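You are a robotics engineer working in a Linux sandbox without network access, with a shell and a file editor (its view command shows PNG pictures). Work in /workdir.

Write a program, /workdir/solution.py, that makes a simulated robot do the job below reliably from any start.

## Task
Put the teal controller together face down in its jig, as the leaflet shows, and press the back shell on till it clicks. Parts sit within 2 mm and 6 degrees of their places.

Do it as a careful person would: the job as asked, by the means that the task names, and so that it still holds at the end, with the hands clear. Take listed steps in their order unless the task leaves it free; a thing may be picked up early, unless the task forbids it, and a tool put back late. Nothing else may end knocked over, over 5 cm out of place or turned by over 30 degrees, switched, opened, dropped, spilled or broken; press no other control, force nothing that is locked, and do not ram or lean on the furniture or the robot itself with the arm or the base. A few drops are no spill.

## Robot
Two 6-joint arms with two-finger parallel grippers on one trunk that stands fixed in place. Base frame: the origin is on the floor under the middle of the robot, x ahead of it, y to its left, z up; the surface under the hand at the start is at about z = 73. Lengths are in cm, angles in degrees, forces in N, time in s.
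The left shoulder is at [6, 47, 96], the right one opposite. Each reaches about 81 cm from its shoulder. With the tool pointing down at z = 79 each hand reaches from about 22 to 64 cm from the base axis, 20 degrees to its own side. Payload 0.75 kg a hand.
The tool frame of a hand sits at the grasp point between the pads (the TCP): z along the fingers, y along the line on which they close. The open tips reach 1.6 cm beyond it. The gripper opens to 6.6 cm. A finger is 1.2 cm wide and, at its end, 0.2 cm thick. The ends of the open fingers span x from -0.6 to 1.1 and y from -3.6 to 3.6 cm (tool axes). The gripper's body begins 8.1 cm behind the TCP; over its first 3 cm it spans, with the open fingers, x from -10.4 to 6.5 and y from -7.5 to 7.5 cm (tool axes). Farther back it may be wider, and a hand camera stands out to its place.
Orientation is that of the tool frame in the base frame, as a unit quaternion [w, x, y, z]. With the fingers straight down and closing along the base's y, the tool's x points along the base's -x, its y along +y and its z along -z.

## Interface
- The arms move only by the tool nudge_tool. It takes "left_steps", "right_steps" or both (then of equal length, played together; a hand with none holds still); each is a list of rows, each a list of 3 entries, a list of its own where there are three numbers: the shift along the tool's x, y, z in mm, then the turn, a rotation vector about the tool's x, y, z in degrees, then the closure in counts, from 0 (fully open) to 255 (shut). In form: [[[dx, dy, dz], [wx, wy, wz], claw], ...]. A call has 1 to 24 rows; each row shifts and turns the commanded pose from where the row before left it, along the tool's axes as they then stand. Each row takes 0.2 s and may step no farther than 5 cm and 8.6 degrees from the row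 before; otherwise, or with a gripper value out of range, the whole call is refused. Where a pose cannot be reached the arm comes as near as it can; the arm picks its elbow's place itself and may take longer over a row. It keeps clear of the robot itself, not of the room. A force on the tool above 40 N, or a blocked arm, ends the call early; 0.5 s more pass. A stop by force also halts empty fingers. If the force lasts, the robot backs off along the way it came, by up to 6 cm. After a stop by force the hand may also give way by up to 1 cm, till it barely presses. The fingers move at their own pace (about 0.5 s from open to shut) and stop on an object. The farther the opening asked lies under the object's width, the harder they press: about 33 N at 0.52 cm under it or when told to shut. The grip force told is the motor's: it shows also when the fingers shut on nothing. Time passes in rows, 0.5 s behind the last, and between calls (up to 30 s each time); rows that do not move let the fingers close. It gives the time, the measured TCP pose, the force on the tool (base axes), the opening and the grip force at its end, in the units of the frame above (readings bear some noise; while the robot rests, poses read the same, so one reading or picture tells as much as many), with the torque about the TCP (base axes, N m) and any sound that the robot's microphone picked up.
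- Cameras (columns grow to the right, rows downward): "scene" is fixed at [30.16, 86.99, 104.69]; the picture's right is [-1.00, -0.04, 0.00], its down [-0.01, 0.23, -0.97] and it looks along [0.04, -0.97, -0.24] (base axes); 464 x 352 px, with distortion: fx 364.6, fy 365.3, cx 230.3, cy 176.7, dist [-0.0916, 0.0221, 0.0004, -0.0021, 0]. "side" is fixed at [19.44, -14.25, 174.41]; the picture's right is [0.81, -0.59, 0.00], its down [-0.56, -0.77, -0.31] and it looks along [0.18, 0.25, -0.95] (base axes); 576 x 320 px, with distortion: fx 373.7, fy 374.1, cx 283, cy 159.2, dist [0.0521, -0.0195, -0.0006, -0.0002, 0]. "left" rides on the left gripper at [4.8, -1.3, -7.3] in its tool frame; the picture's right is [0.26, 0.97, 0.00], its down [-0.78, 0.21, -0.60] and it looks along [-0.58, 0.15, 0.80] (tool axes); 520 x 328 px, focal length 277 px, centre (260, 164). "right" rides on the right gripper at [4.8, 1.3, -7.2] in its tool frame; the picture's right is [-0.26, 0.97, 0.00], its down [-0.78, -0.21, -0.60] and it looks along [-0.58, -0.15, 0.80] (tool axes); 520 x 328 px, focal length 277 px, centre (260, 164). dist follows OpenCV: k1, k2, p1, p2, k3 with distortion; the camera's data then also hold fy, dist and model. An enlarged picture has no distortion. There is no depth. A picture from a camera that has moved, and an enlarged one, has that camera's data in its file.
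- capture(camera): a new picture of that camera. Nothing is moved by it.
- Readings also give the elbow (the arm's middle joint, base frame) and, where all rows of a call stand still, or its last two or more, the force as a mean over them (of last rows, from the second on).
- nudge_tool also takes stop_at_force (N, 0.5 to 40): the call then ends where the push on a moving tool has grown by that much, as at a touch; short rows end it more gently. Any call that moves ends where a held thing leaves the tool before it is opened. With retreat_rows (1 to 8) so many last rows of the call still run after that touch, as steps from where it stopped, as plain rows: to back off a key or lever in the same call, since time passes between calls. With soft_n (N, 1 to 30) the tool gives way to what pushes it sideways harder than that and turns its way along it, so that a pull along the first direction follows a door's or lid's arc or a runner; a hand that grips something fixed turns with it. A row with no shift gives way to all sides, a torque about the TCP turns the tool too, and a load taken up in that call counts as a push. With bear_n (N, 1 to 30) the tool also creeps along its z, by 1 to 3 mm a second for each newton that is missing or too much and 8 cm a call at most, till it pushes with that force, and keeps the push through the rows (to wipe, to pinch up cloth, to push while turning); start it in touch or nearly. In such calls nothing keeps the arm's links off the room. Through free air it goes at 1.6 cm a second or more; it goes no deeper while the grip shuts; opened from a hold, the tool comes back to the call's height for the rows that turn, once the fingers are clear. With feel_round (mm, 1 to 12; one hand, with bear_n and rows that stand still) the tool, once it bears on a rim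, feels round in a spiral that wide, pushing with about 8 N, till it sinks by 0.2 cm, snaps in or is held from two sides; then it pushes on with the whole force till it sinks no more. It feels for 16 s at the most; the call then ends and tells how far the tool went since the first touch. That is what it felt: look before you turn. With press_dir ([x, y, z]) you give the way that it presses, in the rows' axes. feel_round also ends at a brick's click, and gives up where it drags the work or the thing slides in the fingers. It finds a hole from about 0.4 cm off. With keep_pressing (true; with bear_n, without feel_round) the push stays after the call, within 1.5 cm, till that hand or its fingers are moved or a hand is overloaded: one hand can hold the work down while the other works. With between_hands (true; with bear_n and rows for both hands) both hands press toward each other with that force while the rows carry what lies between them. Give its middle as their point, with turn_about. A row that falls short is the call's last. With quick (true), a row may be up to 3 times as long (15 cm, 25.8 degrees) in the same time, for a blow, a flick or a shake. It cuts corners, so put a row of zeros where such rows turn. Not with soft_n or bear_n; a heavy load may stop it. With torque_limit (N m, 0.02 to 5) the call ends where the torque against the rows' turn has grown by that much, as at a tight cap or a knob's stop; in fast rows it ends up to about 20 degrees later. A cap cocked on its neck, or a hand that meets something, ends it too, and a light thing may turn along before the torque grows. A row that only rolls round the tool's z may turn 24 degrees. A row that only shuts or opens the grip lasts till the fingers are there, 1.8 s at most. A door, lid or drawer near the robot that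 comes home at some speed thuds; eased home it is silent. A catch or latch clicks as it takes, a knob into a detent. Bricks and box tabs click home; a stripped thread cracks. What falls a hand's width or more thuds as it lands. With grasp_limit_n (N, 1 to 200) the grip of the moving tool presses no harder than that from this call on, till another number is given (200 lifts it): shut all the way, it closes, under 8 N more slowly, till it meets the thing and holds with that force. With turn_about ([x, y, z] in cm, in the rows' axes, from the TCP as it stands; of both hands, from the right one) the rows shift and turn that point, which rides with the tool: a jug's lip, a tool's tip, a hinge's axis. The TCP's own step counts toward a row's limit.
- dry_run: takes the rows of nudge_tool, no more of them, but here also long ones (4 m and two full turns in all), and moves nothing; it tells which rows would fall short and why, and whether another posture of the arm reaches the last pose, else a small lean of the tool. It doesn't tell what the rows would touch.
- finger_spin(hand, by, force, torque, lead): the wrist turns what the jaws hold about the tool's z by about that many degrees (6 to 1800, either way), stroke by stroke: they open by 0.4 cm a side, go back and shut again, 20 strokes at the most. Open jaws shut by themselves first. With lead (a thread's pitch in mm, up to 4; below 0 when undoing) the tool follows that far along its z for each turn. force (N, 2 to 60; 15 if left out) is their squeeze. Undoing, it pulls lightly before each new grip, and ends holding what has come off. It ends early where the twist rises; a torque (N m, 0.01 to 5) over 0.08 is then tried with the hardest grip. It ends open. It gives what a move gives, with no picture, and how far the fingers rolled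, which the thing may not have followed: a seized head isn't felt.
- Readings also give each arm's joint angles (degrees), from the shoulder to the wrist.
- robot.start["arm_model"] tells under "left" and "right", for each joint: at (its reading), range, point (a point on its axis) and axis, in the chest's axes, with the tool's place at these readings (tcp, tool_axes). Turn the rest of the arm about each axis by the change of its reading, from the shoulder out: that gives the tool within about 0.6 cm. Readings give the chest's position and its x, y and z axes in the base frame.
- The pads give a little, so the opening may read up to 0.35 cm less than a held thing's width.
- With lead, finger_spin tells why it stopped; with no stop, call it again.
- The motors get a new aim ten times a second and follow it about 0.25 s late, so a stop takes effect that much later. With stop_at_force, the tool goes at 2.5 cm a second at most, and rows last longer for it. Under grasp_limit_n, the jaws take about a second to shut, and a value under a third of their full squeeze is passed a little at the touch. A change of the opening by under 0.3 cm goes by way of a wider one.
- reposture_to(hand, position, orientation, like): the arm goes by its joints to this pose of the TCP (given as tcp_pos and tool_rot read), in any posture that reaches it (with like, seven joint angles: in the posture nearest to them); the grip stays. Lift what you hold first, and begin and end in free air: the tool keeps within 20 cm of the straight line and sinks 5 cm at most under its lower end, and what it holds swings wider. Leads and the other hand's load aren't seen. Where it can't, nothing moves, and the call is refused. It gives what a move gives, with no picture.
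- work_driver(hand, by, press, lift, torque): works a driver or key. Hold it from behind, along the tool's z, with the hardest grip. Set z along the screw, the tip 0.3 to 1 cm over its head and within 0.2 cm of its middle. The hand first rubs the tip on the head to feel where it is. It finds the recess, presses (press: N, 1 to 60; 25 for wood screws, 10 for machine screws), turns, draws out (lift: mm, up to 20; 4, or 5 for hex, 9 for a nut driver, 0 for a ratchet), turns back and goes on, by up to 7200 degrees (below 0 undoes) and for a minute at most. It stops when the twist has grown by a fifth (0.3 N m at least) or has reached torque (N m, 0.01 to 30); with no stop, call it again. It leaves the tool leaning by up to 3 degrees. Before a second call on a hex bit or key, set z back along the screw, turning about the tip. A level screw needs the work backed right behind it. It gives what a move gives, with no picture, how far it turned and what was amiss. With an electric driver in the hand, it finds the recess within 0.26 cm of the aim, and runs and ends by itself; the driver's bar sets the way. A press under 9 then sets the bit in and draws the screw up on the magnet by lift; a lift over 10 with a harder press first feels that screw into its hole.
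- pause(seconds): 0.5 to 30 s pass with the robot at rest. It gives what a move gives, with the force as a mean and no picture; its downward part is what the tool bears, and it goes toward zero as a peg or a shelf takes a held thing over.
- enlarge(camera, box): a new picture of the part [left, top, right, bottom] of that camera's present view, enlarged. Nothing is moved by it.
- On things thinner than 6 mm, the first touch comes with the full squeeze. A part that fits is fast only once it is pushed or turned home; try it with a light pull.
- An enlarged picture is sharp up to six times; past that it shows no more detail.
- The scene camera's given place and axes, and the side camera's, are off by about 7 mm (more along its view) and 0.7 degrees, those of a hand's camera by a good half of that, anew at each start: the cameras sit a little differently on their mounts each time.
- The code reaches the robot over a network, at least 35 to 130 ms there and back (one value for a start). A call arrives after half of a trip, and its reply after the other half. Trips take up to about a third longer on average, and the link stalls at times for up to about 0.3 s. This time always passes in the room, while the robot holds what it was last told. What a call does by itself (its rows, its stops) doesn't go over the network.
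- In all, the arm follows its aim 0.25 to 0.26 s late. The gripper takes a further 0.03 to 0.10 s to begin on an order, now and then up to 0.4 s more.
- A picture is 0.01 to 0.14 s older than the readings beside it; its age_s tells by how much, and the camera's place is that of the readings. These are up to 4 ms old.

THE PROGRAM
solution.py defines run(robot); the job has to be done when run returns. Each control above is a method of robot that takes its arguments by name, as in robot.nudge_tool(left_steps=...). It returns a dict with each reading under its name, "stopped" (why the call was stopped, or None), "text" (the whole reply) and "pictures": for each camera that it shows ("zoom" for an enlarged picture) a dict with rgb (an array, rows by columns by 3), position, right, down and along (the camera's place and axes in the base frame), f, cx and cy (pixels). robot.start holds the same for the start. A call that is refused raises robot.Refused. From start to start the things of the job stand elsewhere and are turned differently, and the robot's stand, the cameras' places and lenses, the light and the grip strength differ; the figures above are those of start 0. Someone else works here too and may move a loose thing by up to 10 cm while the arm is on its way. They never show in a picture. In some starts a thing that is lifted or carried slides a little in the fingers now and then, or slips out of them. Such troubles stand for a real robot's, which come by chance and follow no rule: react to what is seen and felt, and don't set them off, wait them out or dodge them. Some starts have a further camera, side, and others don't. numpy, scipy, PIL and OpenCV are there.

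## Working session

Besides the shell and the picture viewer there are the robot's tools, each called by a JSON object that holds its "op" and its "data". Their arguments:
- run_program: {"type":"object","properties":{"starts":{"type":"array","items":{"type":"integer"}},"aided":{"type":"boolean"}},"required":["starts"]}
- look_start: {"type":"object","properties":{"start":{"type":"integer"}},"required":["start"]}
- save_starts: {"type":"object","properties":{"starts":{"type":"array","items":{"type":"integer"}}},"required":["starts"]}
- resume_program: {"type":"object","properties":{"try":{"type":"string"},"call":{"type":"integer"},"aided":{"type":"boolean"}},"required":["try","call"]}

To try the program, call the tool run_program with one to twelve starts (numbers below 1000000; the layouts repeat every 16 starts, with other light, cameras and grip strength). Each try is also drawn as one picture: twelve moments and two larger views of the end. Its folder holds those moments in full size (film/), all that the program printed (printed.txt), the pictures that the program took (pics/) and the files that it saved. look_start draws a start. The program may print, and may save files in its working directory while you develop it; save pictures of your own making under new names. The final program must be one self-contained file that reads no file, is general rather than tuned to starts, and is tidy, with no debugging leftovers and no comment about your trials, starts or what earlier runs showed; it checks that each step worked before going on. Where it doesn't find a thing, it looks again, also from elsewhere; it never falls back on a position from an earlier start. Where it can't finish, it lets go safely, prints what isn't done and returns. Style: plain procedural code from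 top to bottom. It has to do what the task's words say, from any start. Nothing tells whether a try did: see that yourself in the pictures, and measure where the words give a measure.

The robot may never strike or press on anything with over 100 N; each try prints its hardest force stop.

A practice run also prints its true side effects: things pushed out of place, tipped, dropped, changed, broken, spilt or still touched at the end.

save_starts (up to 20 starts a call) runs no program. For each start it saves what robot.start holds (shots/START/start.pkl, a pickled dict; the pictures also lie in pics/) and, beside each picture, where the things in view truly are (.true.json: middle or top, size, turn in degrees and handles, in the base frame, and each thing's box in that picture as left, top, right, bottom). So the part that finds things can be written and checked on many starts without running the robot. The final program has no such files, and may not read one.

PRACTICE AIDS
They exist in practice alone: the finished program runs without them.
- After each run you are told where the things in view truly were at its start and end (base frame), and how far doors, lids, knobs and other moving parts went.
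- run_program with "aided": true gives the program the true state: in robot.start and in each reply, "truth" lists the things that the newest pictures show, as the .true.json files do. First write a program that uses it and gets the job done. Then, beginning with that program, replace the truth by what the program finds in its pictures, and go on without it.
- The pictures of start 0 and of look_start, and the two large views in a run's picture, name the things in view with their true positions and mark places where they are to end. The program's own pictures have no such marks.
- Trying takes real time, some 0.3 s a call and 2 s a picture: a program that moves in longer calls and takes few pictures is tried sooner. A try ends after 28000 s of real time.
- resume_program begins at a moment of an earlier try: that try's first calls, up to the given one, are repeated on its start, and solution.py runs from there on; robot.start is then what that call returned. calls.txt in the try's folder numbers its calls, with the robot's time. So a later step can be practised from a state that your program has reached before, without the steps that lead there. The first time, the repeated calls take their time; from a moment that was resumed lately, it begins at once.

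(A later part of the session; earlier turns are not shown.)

```bash
cd /workdir && cat src/e_find.py
```

```text
# ---------------------------------------------------------------- finding things

STATIONS = ((28, 8, 19), (31, 32, 16), (34, 21, 10), (41, 33, 4), (39, 8, 5), (45, 8, -10), (50, 30, -12))
FIELD = np.array([48, 0, 74.5])
LEAFLET_WIDTH = 42


def corners(name, T, margin=0):
    a, b, height = MODEL[name]["size"]
    return apply(T, np.r_[at(box(0, 0, a + margin, b + margin), 0), at(box(0, 0, a + margin, b + margin), height)])


def centre(name, T):
    return apply(T, [0, 0, MODEL[name]["size"][2] / 2])


def turned(name, T, by=180, step=None):
    """The pose T turned about the upright through the thing's middle, by up to so many degrees either way."""
    m, c = MODEL[name], centre(name, T)
    by = min(by, (m["period"] if tilt_of(T) % 170 < 10 else 360) / 2)
    angles = np.linspace(-by, by, 2 * int(np.ceil(by / (step or min(15, 30 / m["size"][0])))) + 1)
    return [pose(c, (0, 0, a)) @ pose(-c) @ T for a in angles]


def silhouette(view, T, solids):
    mask = np.zeros((HEIGHT, WIDTH), np.uint8)
    for shape, bottom, top in solids:
        u = pixels(view, apply(T, np.r_[at(shape, bottom), at(shape, top)])) - .5
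        cv2.fillConvexPoly(mask, cv2.convexHull(np.round(u * 8).astype(np.int32)), 1, shift=3)
    return mask > 0


def align_cross(view, T):
    """The key's pose T in the camera's frame, turned till its cross covers what is dark under its disc."""
    poses = [T @ flat(0, 0, 0, angle) for angle in np.arange(-45, 45, 2.5)]
    masks = np.array([silhouette(view, G, [(box(0, 0, 1.2, .4), 0, 1.05), (box(0, 0, .4, 1.2), 0, 1.05)]) for G in poses])
    zone = masks.any(0) & ~masks.all(0) & ~silhouette(view, T, [(circle(0, 0, 1.5), 1.05, 1.2)]) & (view["free"] > 0)
    if zone.sum() < 300:
        return T
    light, masks = np.log(view["image"].max(2)[zone] + 12), masks[:, zone]
    return poses[(masks @ (light - light.mean()) / (masks.std(1) + 1e-3)).argmin()]


def recognise(view, name, hypotheses, reach, covers=()):
    """Looks for the thing in a view. hypotheses: (guessed poses, slack of the fit, handicap).

    Returns what was found, the best first: dicts of quality, pose and the details of the fit.
    """
    m, cam = MODEL[name], camera(view)
    cell = .16 if m["size"][0] > 3 or reach > 4 else .08
    middle = apply(hypotheses[0][0][0], [0, 0, m["face"]])
    top, found = top_view([view], middle, [reach + norm(m["size"]) + 1.5] * 2, cell), []
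    for guesses, slack, handicap in hypotheses:
        starts = [T for _, T in scan(top, m, guesses, (reach, reach), keep=1 if handicap else 3)]
        for guess in starts + [guesses[len(guesses) // 2]] * (not handicap):
            T = fit(view, m, inv(cam) @ guess, slack, cell * 1.5, covers)[0]
            if name == "key" and tilt_of(guess) < 45 and slack[5] > 5:
                T = align_cross(view, T)
            T, seen, share, information = fit(view, m, T, slack, .06, covers)
            paint = paint_match(view, m, T, covers)
            quality = seen + .15 * np.clip(paint, 0, .6) - handicap - max(.45 - share, 0)
            found.append(dict(quality=quality, pose=cam @ T, seen=seen, paint=paint, share=share, information=information))
    return sorted(found, key=lambda f: -f["quality"])


def glance(robot, hand, name, hypotheses, reach, least=.72, points=None):
    """Takes a close picture of where the thing is thought to be. Returns what was found there, or None."""
    guesses = hypotheses[0][0]
    view = snap(robot, hand, corners(name, guesses[len(guesses) // 2], reach * .7) if points is None else points)
    if ARM[hand]["load"] not in (None, name):
        hide_load(view)
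    covers = [] if name in ("jig", ARM[hand]["load"]) else [("jig", inv(camera(view)) @ PLACE["jig"])]
    found = recognise(view, name, hypotheses, reach, covers)
    if not found or found[0]["quality"] < least:
        return None
    best = dict(found[0], view=view)
    if name in RINGS:       # glare and shadow may take a button's colour away, but they give it no other
        plain = all(paint_match(view, MODEL[other], inv(camera(view)) @ best["pose"]) < .3 for other in RINGS if other not in (name, "white"))
        suits = plain if name == "white" else best["paint"] > 0 or plain and best["seen"] > .78 and STATUS[name] != "lost"
    else:
        suits = best["paint"] > 0 or best["seen"] > .78
    return best if suits or name == ARM[hand]["load"] else None


def stations(robot, hand):
    """Takes the hand over its half of the table, halting at each station."""
    make_room(robot, hand)
    s = 1 if hand == "left" else -1
    for x, y, lean in STATIONS:
        travel(robot, hand, flat(x, s * y, 98, -s * 15) @ DOWN @ pose(v=(0, lean, 0)), claw=0)
        yield snap(robot, hand)


def fit_mount(hand, views):
    """Finds how the camera sits from the fingers, which alone stay dark in all views."""
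    view = dict(views[0], image=np.max([v["image"] for v in views], 0), free=np.ones((HEIGHT, WIDTH), np.uint8))
    m, slack = fingers_model(np.median([v["opening"] for v in views])), [.5, .5, .5, .5, .5, .5]
    fits = [fit(view, m, pose(shift) @ inv(nominal_mount(hand)), slack, .2)
            for shift in itertools.product((-.6, -.2, .2, .6), (-.6, -.2, .2, .6), (-.4, .4))]
    T, _, _, information = max(fits, key=lambda f: f[1])
    note_sighting(view, None, T, information)


def find_mat(views):
    """Lays the ground from the views and balances their colours on the mat's grey."""
    top = top_view(views, FIELD - [0, 0, 1.2], (38, 66), .4)
    mat = scan(top, MAT, [flat(FIELD[0], 0, MAT_TOP, yaw) for yaw in np.arange(-100, -79, 1.5)], (14, 24))[0][1]
    xs = np.arange(-45, 45, .5)
    j, i = ((apply(mat, [[x, y, 0] for x in xs for y in (19, 20, 21)])[:, :2] - top["corner"]) / top["cell"]).astype(int).T
    wood = top["maps"][8 + COLOURS.index("wood")]
    wood = wood[np.clip(i, 0, wood.shape[0] - 1), np.clip(j, 0, wood.shape[1] - 1)].reshape(-1, 3).mean(1)
    width = int(LEAFLET_WIDTH / .5)
    first = np.convolve(wood, np.ones(width), "valid").argmin()
    lay_ground(mat, (xs[first] - 2, xs[first + width - 1] + 2))
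    P = apply(mat, [[x, y, 0] for x in range(-32, 33, 2) for y in range(-12, 13, 2)])
    for hand in {view["hand"] for view in views}:
        greys = []
        for view in [v for v in views if v["hand"] == hand]:
            C = apply(inv(camera(view)), P)
            j, i = pixels(view, C[in_sight(view, C, ())]).astype(int).T
            greys += list(view["image"][i, j] + 1)
        tint = np.median(greys / np.mean(greys, 1, keepdims=True), 0)
        ARM[hand]["balance"] = (1 / tint).astype(np.float32)


def sight_jig(robot, hand, count=6):
    """Looks at the jig from postures that differ as much as they can, calibrating after each."""
    make_room(robot, hand)
    visited, slack = [], [2, 2, 2, 4, 4, 5]
    for _ in range(count + 3):
        tools, q, cost = viewpoints(hand, centre("jig", PLACE["jig"]), (24, 30, 40, 50), (5, 20, 35, 50))
        far = norm(tools[:, :3, 3] - PLACE["jig"][:3, 3], axis=1)
        cost = cost + far / 5 + abs((tools[:, :3, 0] @ PLACE["jig"][:3, 0])) * 2 + np.maximum(40 - q[:, 4], 0) / 3
        if visited:
            cost -= np.min([norm((q - v) * [2, 1, 1, 1, 1.5, .4], axis=1) for v in visited], 0) / 12
        else:
            cost += norm(q - ARM[hand]["q"], axis=1) / 40
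        travel(robot, hand, tools[cost.argmin()])
        visited.append(ARM[hand]["q"])
        known = sum(s[0] == hand and s[2] is not None for s in SIGHTINGS)
        found = None
        for reach, spin in ((2.5, 8), (12, 90))[known < 1:]:
            found = found or glance(robot, hand, "jig", [(turned("jig", PLACE["jig"], spin), slack, 0)], reach, least=.62)
        if found:
            note_landmark("jig", found)
            calibrate(3)
            PLACE["jig"] = SPOTS[SIGHTINGS[-1][2]][0]
            if known + 1 == count:
                return True
    return False


def note_landmark(name, found):
    """Notes a sighting; the thing gets a new spot if it isn't where it was seen before."""
    view, T = found["view"], found["pose"]
    known = sum(s[0] == view["hand"] and s[2] is not None for s in SIGHTINGS)
    earlier = [k for k, spot in enumerate(SPOTS) if spot[2] == name]
    if earlier:
        T = nearest_twin(name, T, SPOTS[earlier[-1]][0])
    if not earlier or norm((T - SPOTS[earlier[-1]][0])[:2, 3]) > max(1.5, 10 / (1 + known)):
        SPOTS.append([T, MAT_TOP + .9 * (name in ("sheet", "board")), name])
        earlier = [len(SPOTS) - 1]
    change = adjoint(inv(found["pose"]) @ T)
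    note_sighting(view, earlier[-1], inv(camera(view)) @ T, change.T @ found["information"] @ change)


def survey(robot):
    """Calibrates both arms and finds where everything lies."""
    lay_ground(flat(43, 0, MAT_TOP, -90))
    ROOM["margin"] = 7
    views = []
    for hand in HANDS:
        views += stations(robot, hand)
        fit_mount(hand, views[-len(STATIONS):])
    calibrate()
    find_mat(views)
    guesses = turned("jig", flat(*FIELD[:2], MAT_TOP, -90), step=5)
    PLACE["jig"] = max((f for hand in HANDS for f in scan(top_view([v for v in views if v["hand"] == hand], FIELD, (32, 50), .3),
                                                          MODEL["jig"], guesses, (20, 38))), key=lambda f: f[0])[1]
    if not all([sight_jig(robot, hand) for hand in HANDS[::-1]]):
        return False
    find_mat(views)
    middle = np.r_[ROOM["mat"][:2, 3], FIELD[2]]
    top, taken = top_view(views, middle, (29, 49), .2), []
    for name, m in MODEL.items():
        guess = flat(*middle[:2], MAT_TOP + .9 * (name in ("sheet", "board")), -90)
        found = scan(top, m, turned(name, guess), (18.5, 38.5), taken)
        taken += [(name, T) for _, T in found]
        PLACE.setdefault(name, found[0][1] if found else guess)
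        STATUS[name] = "loose" if found else "lost"
    PLACE["jig"] = min(twins("jig", PLACE["jig"]), key=lambda T: T[1, 0])
    ROOM["margin"] = 1.2
    return True


def is_small(name):
    return MODEL[name]["size"][0] < 3


def levelled(name, T):
    x, y, z = apply(T, [0, 0, MODEL[name]["face"]])
    return flat(x, y, z - MODEL[name]["face"], yaw_of(T))


def ways_to_lie(name, T):
    """Hypotheses for a thing that may lie anyhow with its middle about where it is in T."""
    c, own = centre(name, T), pose((0, 0, -MODEL[name]["size"][2] / 2))
    ways = [(turned(name, pose(c) @ own), [.5, .5, .8, 3, 3, 10], 0)]
    yaws, spin = (0, 90, 180, 270), 45
    if name in RINGS:
        tips = [(0, tilt, 0) for tilt in (30, 82, 180)]
    elif is_small(name):
        tips = [(25, 0, 0), (0, 25, 0)] + ([(17, 17, 0), (180, 0, 0)] if name == "key" else [(-25, 0, 0), (0, -25, 0)])
        tips += [(90, 0, 0)] * (name == "motor")
    else:
        tips, spin = [(0, 0, 0), (18, 0, 0), (-18, 0, 0), (0, 8, 0), (0, -8, 0)], 15
        yaws = yaw_of(T) + np.arange(0, MODEL[name]["period"], 180)
    for tip, yaw in itertools.product(tips, yaws):
        ways.append((turned(name, flat(*c, yaw) @ pose(v=tip) @ own, spin), [.5, .5, .8, 15, 15, 15], .03))
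    return ways


def examine(robot, hand, name, T, reach=1.5, least=.7):
    """Looks closely for a loose thing near the pose T and notes how it lies. Returns whether it is there."""
    slack = [.5, .5, .5, 2, 2, 8] if tilt_of(T) < 5 else [.5, .5, .5, 10, 10, 10]
    found = glance(robot, hand, name, [(turned(name, T, 45 if name == "key" else 12), slack, 0)], reach)
    if not found or found["quality"] < .84 and name != "jig":
        found = glance(robot, hand, name, ways_to_lie(name, found["pose"] if found else T), reach, .7) or found
    if found and found["quality"] > least:
        T = levelled(name, found["pose"]) if is_small(name) and tilt_of(found["pose"]) < 7 else found["pose"]
        PLACE[name], STATUS[name] = nearest_twin(name, T, PLACE[name]), "loose"
        return True
    return False


def look_aslant(robot, hand, point, avoid=()):
    """Takes the hand to where the point shows from close by and from the side, away from the eyes in avoid."""
    tools, q, cost = viewpoints(hand, point, (20, 24, 30), (35, 45), .15)
    eyes = (tools @ mount(hand))[:, :3, 3]
    cost = cost + norm(eyes - point, axis=1) / 4 + norm(q - ARM[hand]["q"], axis=1) / 20
    for eye in avoid:
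        cost = cost + np.maximum(14 - norm(eyes - eye, axis=1), 0)
    travel(robot, hand, tools[cost.argmin()], claw=0)


def look_from_afar(robot, hand, point, avoid=()):
    """Takes the hand to where the point and its surroundings show, away from the eyes in avoid. Returns the view."""
    make_room(robot, hand)
    tools, q, cost = viewpoints(hand, point, (26, 34, 44), (5, 20, 35, 50))
    eyes = (tools @ mount(hand))[:, :3, 3]
    cost = cost + norm(eyes - point, axis=1) / 6 + norm((eyes - point)[:, :2], axis=1) / 8 + norm(q - ARM[hand]["q"], axis=1) / 40
    for eye in avoid:
        cost = cost + np.maximum(16 - norm(eyes - eye, axis=1), 0)
    travel(robot, hand, tools[cost.argmin()], claw=0)
    return snap(robot, hand)


def free_hand_for(point):
    return min(HANDS, key=lambda hand: norm(point - SHOULDER[hand]) + 999 * bool(ARM[hand]["load"]))


def grounded(name, T, eye):
    """The pose T, slid along the line of sight till the thing rests on what is under it."""
    heights = obstacles(name)[0]
    for _ in range(3):
        skin, ray = apply(T, MODEL[name]["skin"]), centre(name, T) - eye
        T = pose(ray * (np.median(heights[cells_of(skin)]) - skin[:, 2].min()) / ray[2]) @ T
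    return T


def search(robot, name):
    """Looks for a thing that isn't where it was: from two sides nearby, then over the whole table."""
    m, eyes = MODEL[name], []
    STATUS[name] = "lost"
    for attempt in range(3):
        middle, reach = np.r_[PLACE[name][:2, 3], MAT_TOP + m["face"]], np.array([13, 13])
        hand = free_hand_for(middle)
        if attempt < 2:
            views = [look_from_afar(robot, hand, middle, eyes)]
            eyes.append(camera(views[0])[:3, 3])
        else:
            views = [view for hand in HANDS if not ARM[hand]["load"] for view in stations(robot, hand)]
            middle[:2], reach = ROOM["mat"][:2, 3], np.array([22, 44])
        top = top_view(views, middle, reach + 10, .16 if attempt < 2 else .2)
        taken = [(other, T) for other, T in PLACE.items() if STATUS[other] != "lost" and is_small(name) and is_small(other)]
        for _, T in scan(top, m, turned(name, flat(*middle[:2], MAT_TOP)), reach, taken, 3):
            T = grounded(name, T, top["eye"])
            log("candidate", name, T[:3, 3])
            if attempt == 2:
                hand = free_hand_for(T[:3, 3])
                look_from_afar(robot, hand, T[:3, 3])
            if examine(robot, hand, name, T, least=.82 - .05 * attempt):
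                return True
    return False
```

```bash
cd /workdir && cat src/f_handle.py
```

```text
# ---------------------------------------------------------------- handling

def widest_opening(name, tool, width):
    heights = obstacles(name)[1]
    for extra in (1.6, 1.1):
        opening = min(width + extra, FULL_OPEN)
        if clearance(tool, finger_points(opening), heights) > 0:
            return opening
    return min(width + .7, FULL_OPEN)


def approach(robot, hand, name, grip, start):
    """Brings the open fingers round the thing. Returns False where it turns out to lie otherwise than planned."""
    spin = pose(v=turn_of(PLACE[name][:3, :3].T @ start[:3, :3]))

    def tool():
        T = PLACE[name] @ spin
        is_round = name in RINGS or name == "key"
        return T @ flat(0, 0, 0, twist(inv(T) @ start)[5] * is_round) @ grip["pose"]

    make_room(robot, hand)
    planned = tool()
    travel(robot, hand, raised(planned, HOVER), claw_for(widest_opening(name, planned, grip["width"])))
    if not examine(robot, hand, name, PLACE[name]):
        STATUS[name] = "lost"
        return False
    change = twist(inv(planned) @ tool())
    if norm(change[:3]) > 2 or norm(change[3:]) > 12 or np.isinf(strain(hand, tool())):
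        log("lies otherwise", change)
        return False
    tips = apply(tool(), finger_points(grip["width"]))[:, 2].min()
    top = apply(PLACE[name], MODEL[name]["skin"])[:, 2].max()
    settle(robot, hand, raised(tool(), np.clip(top - tips, 0, 1.3) + .3), (.3, .15, .3, 2.5), PINCH)
    if not examine(robot, hand, name, PLACE[name], .6):
        lift(robot, hand, HOVER)
        return False
    settled = settle(robot, hand, tool(), (.12, .05 if name in RINGS else .1, .07, 2), PINCH)
    if name in ("sheet", "board") and clearance(tool(), finger_points(grip["width"]), ROOM["ground"]) < .1:
        sink(robot, hand, .4)
    return settled


def check_load(robot, hand):
    """Looks how the hand's load sits in the fingers, and notes that. Returns whether it showed there."""
    arm = ARM[hand]
    name, tool = arm["load"], tool_at(hand)
    pinched = apply(inv(arm["gripped"]), PINCH)

    def look(angles, slack, reach):
        poses = [tool @ pose(PINCH, (0, angle, 0)) @ pose(-np.array(PINCH)) @ arm["held"] for angle in angles]
        found = glance(robot, hand, name, [(turned(name, T, 4), slack, .04 * (len(poses) > 1)) for T in poses], reach, .6)
        return found if found and abs(apply(inv(tool) @ found["pose"], pinched)[1]) < .35 else None

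    tilt = .4 if name in RINGS or name == "motor" else 2
    found = look([0], [.2, .2, .2, tilt, tilt, 6], .3)
    if not found or found["quality"] < .8 and not is_small(name):
        found = max(found, look([0, -13, 13, -26, 26, -40, 40], [.5, .5, .5, 6, 6, 10], 1.2), key=lambda f: f["quality"] if f else 0)
    if found:
        held = inv(tool_at(hand, found["view"]["q"])) @ found["pose"]
        if is_small(name):      # a picture tells the distance of a small thing less well than the grip did
            ray = (PINCH - mount(hand)[:3, 3]) / norm(PINCH - mount(hand)[:3, 3])
            held = pose(-ray * np.clip(.7 * ray @ (apply(held, pinched) - PINCH), -.2, .2)) @ held
        if name == "key" and arm["held"] is not arm["gripped"]:     # only the first look has bare mat behind its cross
            held = held @ flat(0, 0, 0, -yaw_of(inv(arm["held"]) @ held))
        log("held change", twist(inv(arm["held"]) @ held), "opening", arm["opening"])
        arm["held"] = held
    return bool(found)


def let_go(robot, hand, status="loose", rise=HOVER):
    """Opens the fingers a little and draws them off upward."""
    arm = ARM[hand]
    narrow = status == "laid" and arm["load"] in ("sheet", "board")     # wider fingers would wedge in the shell
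    note_release(hand, status)
    set_fingers(robot, hand, arm["opening"] + .34 if narrow else arm["width"] + .6)
    lift(robot, hand, rise)


def pick(robot, hand, name, grip, start):
    """Takes the thing up. Returns whether the hand holds it."""
    arm, before = ARM[hand], PLACE[name]
    askew = name == "back" and distance_to_seat(name) < 1.5
    if not approach(robot, hand, name, grip, start):
        return False
    if askew:       # the shell hides the jig, which was last seen together with it
        relative = twist(inv(before) @ PLACE["jig"])
        PLACE["jig"] = flat(*PLACE[name][:3, 3], yaw_of(PLACE[name])) @ flat(*relative[:3], yaw_of(inv(before) @ PLACE["jig"]))
    set_fingers(robot, hand, 0, grasp_limit_n=grip["squeeze"])
    held = nearest_twin(name, inv(tool_at(hand)) @ PLACE[name], inv(grip["pose"]))
    held[1, 3] = inv(grip["pose"])[1, 3]
    log("shut", arm["opening"], STATE["last"][hand + "_finger_force"], "grip error", twist(grip["pose"] @ held))
    arm.update(load=name, held=held, gripped=held, width=grip["width"])
    if name in ("sheet", "board") and abs(PLACE[name][2, 3] - MAT_TOP - .9) < .35 and distance_to_seat(name) > 8:
        np.maximum.at(ROOM["ground"], cells_of(apply(PLACE[name], MODEL[name]["skin"] * [1, .6, 0])), MAT_TOP + .9)
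    if abs(arm["opening"] - grip["width"] + .1) < .45:
        lift(robot, hand, 1.5)
        if check_load(robot, hand):
            return True
        lift(robot, hand, PLACE[name][2, 3] - (tool_at(hand) @ held)[2, 3])
    let_go(robot, hand)
    return False


def put_down(robot, hand, name):
    """Sets the held thing down where it can be taken up again in a better grip, or else where it was taken from."""
    arm = ARM[hand]
    lift(robot, hand, 1)
    grip = dict(pose=inv(arm["held"]) @ pose((0, 0, -1)), width=arm["width"], cost=0)
    stop = plan_stop(name, tool_at(hand) @ arm["held"], obstacles(), [grip], [hand])[4]
    log("STOP", stop if stop is None else stop[:3, 3])
    stop = on_ground(name, PLACE[name]) if stop is None else stop
    stop = twins(name, stop)[grip_costs(hand, name, stop, [grip], obstacles()).argmin()]
    travel(robot, hand, raised(stop, 2.5) @ inv(arm["held"]))
    check_load(robot, hand)
    settle(robot, hand, raised(stop, .5) @ inv(arm["held"]), (.4, .4, .2, 3), arm["held"][:3, 3])
    sink(robot, hand, .9)
    ease(robot, hand)
    log("put down at", (tool_at(hand) @ arm["held"])[:3, 3])
    let_go(robot, hand)


def shove(robot, name):
    """Pushes a thing that no grip can take to where one can. Returns False where there is no way to."""
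    cost, hand, first, last, end = plan_shove(name)
    log("SHOVE", name, cost, hand)
    if not np.isfinite(cost):
        return False
    before = PLACE[name]
    make_room(robot, hand)
    travel(robot, hand, raised(first, HOVER), claw=250)
    examine(robot, hand, name, before)
    shift = pose(centre(name, PLACE[name]) - centre(name, before))
    settle(robot, hand, shift @ raised(first, .5), (.3, .3, .2, 3), TIP)
    settle(robot, hand, shift @ first, (.3, .3, .1, 3), TIP)
    follow(robot, hand, line(hand, tool_at(hand), shift @ last), .6)
    PLACE[name], STATUS[name] = shift @ end, "lost"
    follow(robot, hand, line(hand, tool_at(hand), pose((first - last)[:3, 3] / 5 + [0, 0, HOVER]) @ tool_at(hand)), 1)
    return True


def shift_jig(robot):
    """Slides the jig a little, by one of its posts, if its seats are hard to reach. Returns whether it set about it."""
    goal = handier_place()
    if goal is None:
        return False
    cost, hand, grip, start = best_move("jig", on_ground("jig", PLACE["jig"]), goal, obstacles("jig"), GRIPS["jig"])
    if np.isfinite(cost) and approach(robot, hand, "jig", grip, start):
        set_fingers(robot, hand, 0, grasp_limit_n=grip["squeeze"])
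        move = flat(*goal[:2, 3], 0, yaw_of(goal)) @ inv(flat(*PLACE["jig"][:2, 3], 0, yaw_of(PLACE["jig"])))
        before = tool_at(hand)
        follow(robot, hand, line(hand, before, move @ before), .5)
        PLACE["jig"] = tool_at(hand) @ inv(before) @ PLACE["jig"]
        set_fingers(robot, hand, grip["width"] + 1)
        lift(robot, hand, HOVER)
        look_aslant(robot, hand, centre("jig", PLACE["jig"]))
        if not examine(robot, hand, "jig", PLACE["jig"], 3):
            STATUS["jig"] = "lost"
        log("DRAGGED", twist(inv(goal) @ PLACE["jig"]))
    return np.isfinite(cost)


def distance_to_seat(name):
    return norm((PLACE[name] - goal_of(name))[:2, 3])


def vantage(hand, over):
    """A tool pose near over from which the jig shows past the hand's load, and the load not against its seat."""
    view = dict(wide_view(hand), opening=ARM[hand]["opening"])
    view["free"] = unhidden(view)
    hide_load(view)
    P = apply(PLACE["jig"], MODEL["jig"]["skin"][::97])
    shifts = np.array(list(itertools.product(range(-12, 13, 2), range(-12, 13, 2), (0, 2, 5))))
    shifts = shifts[norm(shifts[:, :2], axis=1) > 2.5]
    tools = np.array([pose(shift) @ over for shift in shifts])
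    share = np.array([in_sight(view, apply(inv(T @ mount(hand)), P), ()).mean() for T in tools])
    cost = strain(hand, tools) / 2 + norm(shifts, axis=1) / 2 + 40 * np.maximum(.55 - share, 0)
    return tools[(cost + 99 * (clearance(tools, hand_points(hand), obstacles()[2]) < 1)).argmin()]


def sight_jig_again(robot, hand, reach=2, spin=8):
    """Looks whether the jig stands about where it stood, and notes its pose."""
    found = glance(robot, hand, "jig", [(turned("jig", PLACE["jig"], spin), [.5, .5, .5, 1, 1, 3], 0)], reach, .55)
    if not found or found["seen"] < .67:
        return False
    log("jig change", twist(inv(PLACE["jig"]) @ found["pose"]))
    PLACE["jig"] = found["pose"]
    return True


def regain_jig(robot, hand):
    """Looks for the jig all round the place where it stood, past what the hand holds."""
    last, over = PLACE["jig"], raised(tool_at(hand), 6)
    for shift in at(np.r_[[[0, 0]], circle(0, 0, 7, 5)], 0):
        PLACE["jig"] = pose(shift) @ last
        travel(robot, hand, vantage(hand, over))
        if sight_jig_again(robot, hand, 12, 45):
            return True
    PLACE["jig"] = last
    return False


def sight_seat(robot, hand, name):
    """Refines the pose of what the held part goes into, from just above it. Returns whether it showed."""
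    view = snap(robot, hand, corners(name, goal_of(name), 2.5))
    hide_load(view)
    holder, T = SEAT[name][0], inv(camera(view)) @ PLACE["jig"]
    T, seen, share, _ = fit(view, MODEL["jig"], T, [.1, .1, .05, .2, .2, .5], .2)
    shown(view, MODEL["jig"], T, "seat change %s seen %.2f share %.2f" % (twist(inv(PLACE["jig"]) @ camera(view) @ T), seen, share))
    if is_small(name):
        own = dict(MODEL["jig"], edges=apply(FITTED[holder], MODEL[holder]["edges"]))
        T = fit(view, own, T, [.04, .04, .03, .2, .2, .4], .05)[0]
    if seen > .62:
        PLACE["jig"] = camera(view) @ T
    return seen > .62 or share < .03


def downhill(hand):
    """The way that the load goes, per degree, when only the shoulder lowers the arm."""
    return hand_jacobian(hand, ARM[hand]["held"][:3, 3] if ARM[hand]["load"] else TIP)[:3, 1]


def sink(robot, hand, depth):
    """Lowers the load by the shoulder alone, which stops at a light touch."""
    slide(robot, hand, np.array([0, -depth / downhill(hand)[2], 0, 0, 0, 0]), .5, free=False)


def rub(robot, hand, shift, radius, depth):
    """Circles the load about a point that lies shift (x, y) away, bearing down lightly as if to sink by depth."""
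    arm = ARM[hand]
    J = hand_jacobian(hand, arm["held"][:3, 3]) * [1, 0, 0, 1, 1, 1] * np.array([1, 1, .3, .05, .05, .1])[:, None]
    sideways = np.linalg.solve(J.T @ J + np.eye(6) * 1e-4, J.T)[:, :2]
    path = np.vstack([circle(*shift, radius, 8), circle(*shift, radius / 2, 4), shift]) @ sideways.T
    aims = arm["q"] + arm["sag"] + path + np.sign(np.diff(path, axis=0, prepend=0).round(3)) * DRAG
    send(robot, hand, aims + [0, DRAG[1] - depth / downhill(hand)[2], 0, 0, 0, 0])


def feel_in(robot, hand, name, spin):
    """Lowers the held part onto its seat, again and again till it goes in. Returns whether it did."""
    arm, (_, _, entry, inside, release) = ARM[hand], SEAT[name]
    point = arm["held"][:3, 3]

    def off():
        return (tool_at(hand) @ arm["held"] - goal_of(name))[:3, 3]

    def move_to(height, centring):
        shift = np.r_[-centring * off()[:2], height - off()[2], 0, 0, 0]
        slide(robot, hand, np.linalg.solve(hand_jacobian(hand, point), shift), .5, free=False)

    for dither in ((0, 0), (0, 0), (.12, 0), (-.12, 0), (0, .07), (0, -.07)):
        if not sight_seat(robot, hand, name):
            return False
        way, aside = downhill(hand), turn([0, 0, yaw_of(tool_at(hand))])[:, :2] @ dither
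        above = pose(way * .3 / way[2] + aside) @ raised(goal_of(name) @ spin, entry) @ inv(arm["held"])
        settle(robot, hand, above, (.06, .06, .12, 1.5 if is_small(name) else .6), point, way)
        log("before", off() - [0, 0, entry])
        sink(robot, hand, off()[2] - entry + .4)
        log("after", off() - [0, 0, entry], arm["force"])
        if off()[2] > entry - .12 and name != "key":
            rub(robot, hand, -off()[:2], .1, off()[2] - entry + .45)
            log("rubbed", off() - [0, 0, entry], arm["force"])
        for _ in range(2):
            if inside - .03 < off()[2] < entry - .1:
                move_to(min(release, inside - .15), .7)
                log("further", off() - [0, 0, entry], arm["force"])
        if off()[2] < inside and sight_seat(robot, hand, name) and off()[2] < inside + .05 and norm(off()[:2]) < .35:
            log("seen at", off() - [0, 0, entry])
            for _ in range(3):
                if off()[2] > release + .12 or off()[2] < release - .08 and name in ("sheet", "board"):
                    move_to(release, 0)
            log("down", off() - [0, 0, entry], arm["force"])
            return True
        sink(robot, hand, off()[2] - entry - .35)
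    return False


def hook_on(robot, hand, spin):
    """Sets the back shell down a little beyond its place with its far corner low, draws it against the tabs and levels it."""
    arm, goal, way = ARM[hand], goal_of("back") @ spin, downhill(hand)
    point, far = arm["held"][:3, 3], np.sign(goal[:3, :2].T @ (goal[:3, 3] - SHOULDER[hand]))

    def tool(beyond, slope, yaw):
        return goal @ pose((*far * beyond, beyond), (-2.5 * far[1] * slope, 1.3 * far[0] * slope, yaw)) @ inv(arm["held"])

    settle(robot, hand, pose(way * .35 / way[2]) @ tool(.3, 1, 0), (.1, .1, .12, .7), point, way)
    log("above", twist(inv(goal) @ tool_at(hand) @ arm["held"]), far)
    sink(robot, hand, .6)
    log("sunk", twist(inv(goal) @ tool_at(hand) @ arm["held"]), arm["force"])
    CLICKS.clear()
    for slope, along, across, down in ((1, 1.5, 3, 2), (1, 3, 3, 2), (.7, 3, 3, 2), (.35, 3, 3, 2), (0, 3, 3, 2), (0, -1.5, -1.5, 3), (0, 0, 0, 8)):
        if not CLICKS:
            lead = arm["sag"] + bearing(hand, point, goal[:3, :3] @ [-far[0] * along, -far[1] * across, -down])
            send(robot, hand, np.repeat([joints_for(hand, tool(0, slope, yaw)) + lead for yaw in (1.2, -1.2, 0)], 2, 0), give=6)
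            log("stroke", twist(inv(goal) @ tool_at(hand) @ arm["held"]), arm["force"])
    ease(robot, hand)
    return True


def insert(robot, hand, name):
    """Carries the held part to its seat and lets it go in there. Returns whether it did."""
    arm, (_, _, entry, _, release) = ARM[hand], SEAT[name]

    def tool(height):
        return raised(goal_of(name) @ spin, entry + height) @ inv(arm["held"])

    for _ in range(3):
        grip = dict(pose=inv(arm["held"]), width=arm["width"])
        cost = grip_costs(hand, name, raised(goal_of(name), release), [grip], obstacles())[:, 0]
        cost = np.minimum(cost, 50 + grip_costs(hand, name, goal_of(name), [grip])[:, 0])
        spin = twins(name, np.eye(4))[cost.argmin()]
        if np.isinf(cost.min()):
            return False
        if name != "back" or distance_to_seat(name) > 1.5:
            travel(robot, hand, vantage(hand, tool(2.5)))
            if not check_load(robot, hand):
                return False
            if not sight_jig_again(robot, hand):
                if not regain_jig(robot, hand):
                    STATUS["jig"] = "lost"
                    return False
                continue
        travel(robot, hand, tool(2))
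        checkpoint("over " + name)
        settle(robot, hand, tool(.6), (.2, .2, .25, 2), arm["held"][:3, 3])
        if hook_on(robot, hand, spin) if name == "back" else feel_in(robot, hand, name, spin):
            let_go(robot, hand, "laid", 2.5)
            return True
        lift(robot, hand, 2)
        if is_small(name):      # it may sit askew in the fingers, which pictures hardly show
            break
    return False


def sight_in_seat(robot, hand, name):
    """Finds the jig and then the part at its seat, from where the hand is. Returns the part's sighting or None."""
    seat = inv(PLACE["jig"]) @ nearest_twin(name, goal_of(name), PLACE[name])
    view, whole = snap(robot, hand, corners("jig", PLACE["jig"], 1)), joined(MODEL["jig"], MODEL[name], seat)
    own = dict(whole, edges=whole["edges"][:-len(MODEL[name]["edges"])])
    T, seen, share = max((fit(view, own, inv(camera(view)) @ PLACE["jig"] @ pose(shift), [.4, .4, .3, 1, 1, 2], .3)[:3]
                          for shift in at(np.r_[[[0, 0]], circle(0, 0, .4, 6)], 0)), key=lambda f: f[1])
    shown(view, own, T, "under %s seen %.2f share %.2f" % (twist(inv(PLACE["jig"]) @ camera(view) @ T), seen, share))
    if seen < .6:
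        return None
    PLACE["jig"] = camera(view) @ T
    goal = PLACE["jig"] @ seat
    amiss = [raised(goal, h) for h in (.3, .7)]
    if is_small(name):
        amiss += [raised(goal, SEAT[name][2] - .3) @ pose(v=tip) for tip in at(circle(0, 0, 28, 6), 0)]
    return glance(robot, hand, name, [(turned(name, goal, 3), [.1, .1, .05, .5, .5, 4], 0)]
                  + [([T], [.2, .2, .3, 8, 8, 4], .04) for T in amiss], .4, .6)


def check_seat(robot, name):
    """Looks whether the part sits right, from a second side if in doubt; if so it becomes a part of the jig."""
    hand, eyes = min(HANDS, key=lambda hand: norm((tool_at(hand) - PLACE["jig"])[:3, 3])), []
    for _ in range(2):
        look_aslant(robot, hand, (centre(name, goal_of(name)) + centre("jig", PLACE["jig"])) / 2, eyes)
        eyes.append((tool_at(hand) @ mount(hand))[:3, 3])
        found = sight_in_seat(robot, hand, name)
        if not found:
            continue
        # Distance is the least sure part of a sighting, so the part is slid along the line of sight to its seat's height.
        PLACE[name], ray = found["pose"], centre(name, found["pose"]) - eyes[-1]
        goal = nearest_twin(name, goal_of(name), PLACE[name])
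        high = (inv(goal) @ PLACE[name])[2, 3]
        miss = twist(inv(goal) @ pose(-ray * high / ray[2]) @ PLACE[name])
        log("SEATED", name, miss, "%.2f" % high, STATE["truth"].get(name, {}).get("foot_top_z"), STATE["truth"].get(name, {}).get("tilt"))
        if found["seen"] > .72 and norm(miss[:2]) < (.22 if is_small(name) else .3) and abs(high) < .35 and norm(miss[3:5]) < 4 + 3 * (name == "back"):
            seat = inv(PLACE["jig"]) @ goal
            return fix_on_jig(name, seat @ flat(*miss[:2], 0, miss[5]) if name in ("sheet", "board") else seat)
    STATUS[name] = "loose" if found else "lost"


def fix_on_jig(name, seat):
    FITTED[name], STATUS[name], MODEL["jig"] = seat, "fitted", joined(MODEL["jig"], MODEL[name], seat)
    del PLACE[name]


def take_off_jig(name, status):
    """Makes a part count as a thing of its own again."""
    PLACE[name], STATUS[name], MODEL["jig"] = goal_of(name), status, jig_model()
    del FITTED[name]
    for other in list(FITTED)[1:]:
        MODEL["jig"] = joined(MODEL["jig"], MODEL[other], FITTED[other])


def press(robot, point, force):
    """Presses on a point from above with shut fingers."""
    tools = fingertip_poses(point)
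    costs = [strain(hand, tools) + strain(hand, raised(tools, HOVER)) / 4 + 30 * (1 + tools[:, 2, 2])
             + norm(joints_for(hand, tools) - ARM[hand]["q"], axis=1) / 100 for hand in HANDS]
    k, best = np.unravel_index(np.nan_to_num(costs, nan=np.inf).argmin(), (2, len(tools)))
    hand, tool, arm = HANDS[k], tools[best], ARM[HANDS[k]]
    make_room(robot, hand)
    travel(robot, hand, raised(tool, 2), claw=250)
    settle(robot, hand, raised(tool, .5), (.3, .3, .2, 3), TIP)
    sink(robot, hand, .9)
    for share in (.3, .7, 1, 0):
        send(robot, hand, [arm["q"] + arm["sag"] + bearing(hand, TIP, [0, 0, -force * share])], .5, give=9)
        log("PRESS", share * force, apply(tool_at(hand), TIP) - point, arm["force"])
    lift(robot, hand, HOVER)
```

```bash
cd /workdir && cat src/g_run.py harness.py stub.py build.py head.txt ed.py res.sh brief.sh sumry.py
```

```text
# ---------------------------------------------------------------- the job

def recover(robot):
    """Gets the hands into free air after a mishap."""
    for hand, arm in ARM.items():
        if arm["troubled"]:
            arm["troubled"] = False
            lift(robot, hand, 2.5)


def fetch(robot, name):
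    """Takes a loose part a step toward its seat. Returns False where it can't be got at."""
    if (name == "front" or np.isinf(least_cost(name, goal_of(name), fitting(name)))) and shift_jig(robot):
        return True
    cost, hand, grip, start, stop = plan_move(name)
    log("PLAN", name, "%.1f" % cost, hand, grip and "lean %.0f" % (np.arcsin(grip["pose"][2, 0]) / RAD), grip and grip["width"], stop if stop is None else stop[:2, 3])
    if np.isinf(cost):
        return shove(robot, name)
    grip["cost"] += .5      # so that another try, if one is needed, goes a little otherwise
    if pick(robot, hand, name, grip, start) and stop is not None:
        put_down(robot, hand, name)
    return True


def next_step(robot, name):
    """Does what the part's present state calls for. Returns False where nothing more can be done."""
    recover(robot)
    for hand in HANDS:
        if ARM[hand]["load"]:
            if not insert(robot, hand, name):
                put_down(robot, hand, name)
            return True
    if STATUS["jig"] == "lost":
        return search(robot, "jig")
    if STATUS[name] == "laid":
        check_seat(robot, name)
        return True
    return search(robot, name) if STATUS[name] == "lost" else fetch(robot, name)


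def fit_part(robot, name):
    """Gets one part into its seat. Returns whether it sits there."""
    for _ in range(30):
        try:
            if STATUS[name] == "fitted" or not next_step(robot, name):
                break
        except Mishap:
            pass
    return STATUS[name] == "fitted"


def press_home(robot):
    """Presses the back shell down: in the middle, and at its ends if it hasn't clicked yet. Returns whether it has."""
    for x in (0, 4, -4):
        try:
            recover(robot)
            press(robot, apply(goal_of("back"), [x, 0, 1.7]), 20)
        except Mishap:
            pass
        if CLICKS:
            return True
    return False


def assemble(robot):
    """Does the job. Returns what isn't done, or None."""
    if not survey(robot):
        return "the jig wasn't found, so nothing is put together"
    checkpoint("surveyed")
    for name in SEAT:
        if not fit_part(robot, name):
            return "not fitted: " + ", ".join(part for part in SEAT if part not in FITTED)
        checkpoint("done " + name)
    for _ in range(5):
        if press_home(robot):
            return None
        take_off_jig("back", "loose")
        if not fit_part(robot, "back"):
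            break
    return "the back shell hasn't clicked home"


def clear_hands(robot):
    """Puts down whatever is still held and takes both hands away."""
    for _ in range(3):
        try:
            recover(robot)
            for hand in HANDS:
                if ARM[hand]["load"]:
                    put_down(robot, hand, ARM[hand]["load"])
                park(robot, hand)
            return
        except Mishap:
            pass


def run(robot):
    set_up_arms(robot)
    undone = assemble(robot)
    clear_hands(robot)
    print("Not done: " + undone if undone else "The controller is put together and its back shell has clicked home.")
# development harness: exec'd after the sources, logs to files
import pickle,time,traceback,os
LOG=open('log.txt','w',buffering=1)
STATE=dict(t=0,n=0,truth={},calls=0,views=[])
TRUE={'controller jig':'jig','front shell':'front','main board':'board','rubber key sheet':'sheet','back shell':'back','pouch battery':'battery','vibration motor':'motor','direction key':'key',
 **{c+' pad button':c for c in RINGS}}
np.set_printoptions(precision=2,suppress=True,linewidth=200)
def log(*a): print('%6.1f c%d'%(STATE['t'],STATE['calls']),*a,file=LOG)
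class Spy:
    def __init__(s,r): s.r=r; s.start=r.start; s.Refused=r.Refused; s.see(r.start)
    def see(s,d):
        STATE['t']=d.get('time_s',STATE['t'])
        for t in d.get('truth') or []: STATE['truth'][TRUE.get(t['name'],t['name'])]=t
    def __getattr__(s,k):
        f=getattr(s.r,k)
        def g(**kw):
            d=f(**kw); s.see(d); STATE['calls']+=1
            if d.get('stopped'): log('STOPPED',d['stopped'])
            for l in d.get('text','').split('\n'):
                if 'sound' in l.lower() or 'heard' in l or 'click' in l or 'thud' in l: log('SOUND',l)
            STATE['last']=d
            return d
        return g
def draw(view,items):
    im=(255*(np.clip(view['image'],0,255)/255)**.7).astype('u1')[...,::-1].copy()
    for m,T,col in items:
        m=MODEL[m] if isinstance(m,str) else m
        P,_=edge_points(m,inv(T)[:3,3],max(4*norm(T[:3,3])/view['f'],.02))
        for u in pixels(view,apply(T,P)):
            if 0<=u[0]<im.shape[1] and 0<=u[1]<im.shape[0]: im[int(u[1]),int(u[0])]=col
    return im
def slim(v): return {**{k:x for k,x in v.items() if k not in('colours','image','free')},'image':v['image'].astype('u1')}
def true_err(name,T):
    t=STATE['truth'].get(name)
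    if not t: return ''
    return 'err %s yaw %.1f tilt(true) %s'%(centre(name,T)[:2]-t['centre'][:2],wrap(yaw_of(T)-t['yaw'],MODEL[name]['period'] or 1e-9),t['tilt'])+' z %.2f'%(T[2,3]-t['foot_top_z'][0])
os.makedirs('o',exist_ok=True)
_recognise=recognise
def recognise(view,name,hypotheses,reach,covers=(),**kw):
    t=time.time(); f=_recognise(view,name,hypotheses,reach,covers,**kw); n=STATE['n']=STATE['n']+1
    im=draw(view,[(name,inv(camera(view))@x['pose'],(0,255,255)) for x in f[:1]])
    cv2.putText(im,'%d %s %.2f'%(n,name,f[0]['quality'] if f else 0),(3,322),0,.5,(0,255,0),1); cv2.imwrite('o/%03d.jpg'%n,im)
    pickle.dump(dict(view=slim(view),name=name,hyp=hypotheses,reach=reach,covers=covers,kw=kw,cal={h:ARM[h]['cal'] for h in HANDS},bal={h:ARM[h]['balance'] for h in HANDS},fitted=dict(FITTED),held={h:(ARM[h]['load'],ARM[h].get('held')) for h in HANDS},found=f,truth=STATE['truth'].get(name)),open('o/%03d.pkl'%n,'wb'))
    if f: x=f[0]; log('see#%d'%n,name,view['hand'][0],'r%.1f q %.2f seen %.2f paint %.2f share %.2f next %.2f'%(reach,x['quality'],x['seen'],x['paint'],x['share'],f[1]['quality'] if len(f)>1 else 0),x['pose'][:3,3],'yaw %.1f tilt %.1f'%(yaw_of(x['pose']),tilt_of(x['pose'])),'' if ARM[view['hand']]['load'] else true_err(name,x['pose']),'%.1fs'%(time.time()-t))
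    else: log('see#%d'%n,name,'nothing')
    return f
_find_mat=find_mat
def find_mat(views):
    t=time.time(); _find_mat(views)
    pickle.dump(dict(views=[slim(v) for v in views],cal={h:ARM[h]['cal'] for h in HANDS},sightings=SIGHTINGS,spots=SPOTS,truth=STATE['truth']),open('survey.pkl','wb'))
    log('mat',ROOM['mat'][:2,3],yaw_of(ROOM['mat']),STATE['truth'].get('project mat',{}).get('centre'),[ARM[h]['balance'] for h in HANDS],'%.1fs'%(time.time()-t))
_survey=survey
def survey(robot):
    r=_survey(robot)
    for h in HANDS: log('cal',h,ARM[h]['cal'])
    for n,T in PLACE.items(): log('found',n,T[:3,3],'%.0f'%yaw_of(T),true_err(n,T))
    return r
_take=take_readings
def take_readings(reply):
    _take(reply)
    for h in HANDS:
        a=ARM[h]
        if 'aim' in a and abs(a['aim']-a['q']).max()>STATE.get('devlim',3.5) or 'short' in reply.get('text',''):
            log('DEVIATE',h,'aim',a.get('aim'),'q',a['q'],[l for l in reply['text'].split('\n') if 'short' in l])
_follow=follow
def follow(robot,hand,path,*a,**k):
    if STATE.get('paths'): log('path',hand,ARM[hand]['q'],'\n',np.array(path).round(0))
    return _follow(robot,hand,path,*a,**k)

def checkpoint(label):
    log('CHECKPOINT',label)
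    pickle.dump(dict(ARM=ARM,STATUS=STATUS,PLACE=PLACE,ROOM=ROOM,FITTED=FITTED,jig=MODEL['jig'],calls=STATE['calls'],label=label),open('cp%d.pkl'%STATE['calls'],'wb'))
def restore(robot,f):
    d=pickle.load(open(f,'rb'))
    for k in ('ARM','PLACE','ROOM','FITTED'): globals()[k].clear(); globals()[k].update(d[k])
    STATUS.update(d.get('STATUS') or {n:'fitted' if n in FITTED and n!='jig' else 'loose' for n in MODEL})
    for a in ARM.values(): a.setdefault('troubled',False)
    MODEL['jig']=d['jig']; STATE['calls']=d['calls']
_run=run
def run(robot):
    robot=Spy(robot)
    try: (experiment if 'experiment' in globals() else _run)(robot)
    except Exception: log('CRASH',traceback.format_exc()); print('CRASH')
    log('END')

TRACE=[]
def trace(show,*a):
    if show is None: TRACE.append(a); return
    if show:
        for a in TRACE: print('   #',*a,file=LOG)
    TRACE.clear()
def shown(view,m,T,text):
    n=STATE['n']=STATE['n']+1; im=draw(view,[(m,T,(0,255,255))]); cv2.putText(im,'%d seat'%n,(3,322),0,.5,(0,255,0),1); cv2.imwrite('o/%03d.jpg'%n,im)
    pickle.dump(dict(view=slim(view),T=T,fitted=dict(FITTED),cal={h:ARM[h]['cal'] for h in HANDS},held={h:(ARM[h]['load'],ARM[h].get('held')) for h in HANDS}),open('o/%03d.pkl'%n,'wb'))
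    log('see#%d'%n,text)

def carry_on(robot):
    globals()['survey']=lambda robot: True
    _run_rest(robot)
def _run_rest(robot):
    undone=assemble(robot); clear_hands(robot); log('RESULT',undone)
import glob
for _f in sorted(glob.glob('/workdir/src/[a-y]_*.py'))+['/workdir/harness.py']+glob.glob('/workdir/exp.py'): exec(compile(open(_f).read(),_f,'exec'))
import glob,re,ast,sys
src=open('/workdir/head.txt').read()
for f in sorted(glob.glob('/workdir/src/[a-y]_*.py')):
    t=open(f).read()
    src+=('\n' if t.startswith('\n') else '')+t
lines=[l for l in src.split('\n') if not re.match(r'\s*(log|trace|shown|checkpoint)\(',l)]
src=re.sub(r'\n{4,}','\n\n\n','\n'.join(lines))
ast.parse(src)
assert not re.search(r'\b(STATE|log\(|trace\(|shown\(|checkpoint)',src.replace('np.log(','').replace('np.trace(','')),'dev leftovers'
open(sys.argv[1] if len(sys.argv)>1 else '/workdir/solution.py','w').write(src)
print(len(src.split('\n')),'lines; longest',max(map(len,src.split('\n'))))
"""Puts the teal controller together face down in its jig and presses the back shell on till it clicks.

The hands' cameras survey the mat and calibrate the arms against the jig. Each part is then found by its edges
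and colours, picked up, felt into its seat and checked there, in the leaflet's order. Lengths are in cm, angles
in degrees, and poses are 4 x 4 matrices in the base frame.
"""
def sub(f,a,b,n=1):
    s=open(f).read(); assert s.count(a)>=1,(f,a); open(f,'w').write(s.replace(a,b,n))
def between(f,a,b,new):
    s=open(f).read(); i=s.index(a); j=s.index(b,i+1) if b else len(s); open(f,'w').write(s[:i]+new+s[j:])
A,B,C,D,E_,F,G,H=['/workdir/src/'+f+'.py' for f in 'a_motion b_models c_vision d_plan e_find f_handle g_run'.split()]+['/workdir/harness.py']
#!/bin/bash
# res.sh rundir call : exp.py that resumes there
cat > /workdir/exp.py <<X
def experiment(robot):
    restore(robot,'/workdir/runs/$1/cp$2.pkl')
    carry_on(robot)
X
#!/bin/bash
# brief.sh rundir from-pattern : very compact log
sed -n "/${2:-surveyed}/,\$p" $1/log.txt | grep -v '^   #\|holder change\|CHECKPOINT over\|settled [0-9] ' | sed 's/^ *[0-9.]* c/c/; s/ next.*\] yaw/ yaw/; s/ [0-9]\.[0-9]s$//; s/ tilt(true) 0//; s/\([^0-9]\)0\./\1./g; s/\[ */[/g; s/ *\]/]/g; s/see#/#/; s/ share / sh /; s/ paint / p /; s/ seen / s /; s/ None//; s/ opening / o /' | tr -s ' ' | cut -c1-${3:-120}
import sys,re,glob
# one line per run: time, parts done, notable events
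for d in sys.argv[1:]:
    L=open(d+'/log.txt').read().split('\n'); out=[]; 
    for l in L:
        m=re.match(r'\s*([\d.]+) c(\d+) (.*)',l)
        if not m: continue
        t,c,x=m.groups(); w=x.split()
        if x.startswith('CHECKPOINT done'): out.append('|')
        elif x.startswith('CHECKPOINT surv'): out.append('sv%d|'%float(t))
        elif w[0]=='PLAN': out.append(w[1][:3]+('*' if x.endswith(']') else ''))
        elif w[0]=='before': out.append('.')
        elif w[0]=='rubbed': out.append('r')
        elif w[0]=='above': out.append('h')
        elif w[0] in('SLIPPED','CRASH','SHOVE','DRAGGED','unsettled','BLOCKED'): out.append(f' {w[0]}@{c} ')
        elif w[0]=='STOPPED' and 'left the tool' not in x: out.append(f' STOP@{c} ')
        elif w[0]=='SOUND': out.append(f'<{w[-1]}>')
        elif w[0]=='candidate': out.append('?')
        elif w[0]=='SEATED': out.append('s')
        elif x.startswith('lies otherwise'): out.append('~')
        elif x.startswith('PRESS 20'): out.append('P')
        elif w[0]=='END': out.append(' END%d c%s'%(float(t),c))
    print(d.split('/')[-1],''.join(out))
```

```bash
cd /workdir && python3 build.py && cp solution.py built_v1.py
```

```text
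1948 lines; longest 152
```

{"op": "run_program", "data": {"starts": [112]}}

```text
start 112: the program ran to its end; ended at 912 s after 584 calls; force stops 0; side effects: none; picture: runs/043_start112/film.png
truly, at the start (base frame, cm): controller jig middle [47.0, 4.0, 74.5], turned -90.0 degrees; front shell middle [44.4, 31.7, 74.5], turned 12.0 degrees; orange pad button middle [35.9, -4.3, 74.2], turned -67.0 degrees; white pad button middle [31.4, 29.3, 74.2], turned 97.0 degrees; purple pad button middle [28.7, -2.8, 74.2], turned 150.0 degrees; yellow pad button middle [34.7, 34.8, 74.2], turned -3.0 degrees; direction key middle [29.8, 6.6, 74.2], turned 160.0 degrees; rubber key sheet middle [35.5, 6.0, 74.7], turned -94.0 degrees; main board middle [52.5, -15.5, 74.8], turned -97.0 degrees; pouch battery middle [47.5, -29.1, 74.0], turned 110.0 degrees; vibration motor middle [42.6, -21.5, 74.1], turned 112.0 degrees; back shell middle [31.0, -19.7, 74.5], turned -66.0 degrees; project mat middle [43.0, 4.0, 73.7], turned -90.0 degrees; controller leaflet middle [71.7, 10.6, 86.3], turned -93.0 degrees
truly, at the end (base frame, cm): controller jig middle [47.0, 3.9, 74.5], turned -90.0 degrees; front shell middle [47.1, 3.8, 75.6], turned -90.0 degrees; orange pad button middle [47.1, 9.1, 74.9], turned 125.0 degrees; purple pad button middle [47.1, 6.6, 74.9], turned -171.0 degrees; direction key middle [47.0, -0.2, 74.9], turned 180.0 degrees; rubber key sheet middle [47.0, 3.9, 75.8], turned -91.0 degrees; main board middle [47.0, 3.9, 76.3], turned -91.0 degrees; pouch battery middle [47.1, 7.9, 76.6], turned -91.0 degrees; vibration motor middle [46.9, -0.4, 76.7], turned -90.0 degrees; back shell middle [47.1, 3.8, 76.7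], turned -91.0 degrees
The controller is put together and its back shell has clicked home.
```

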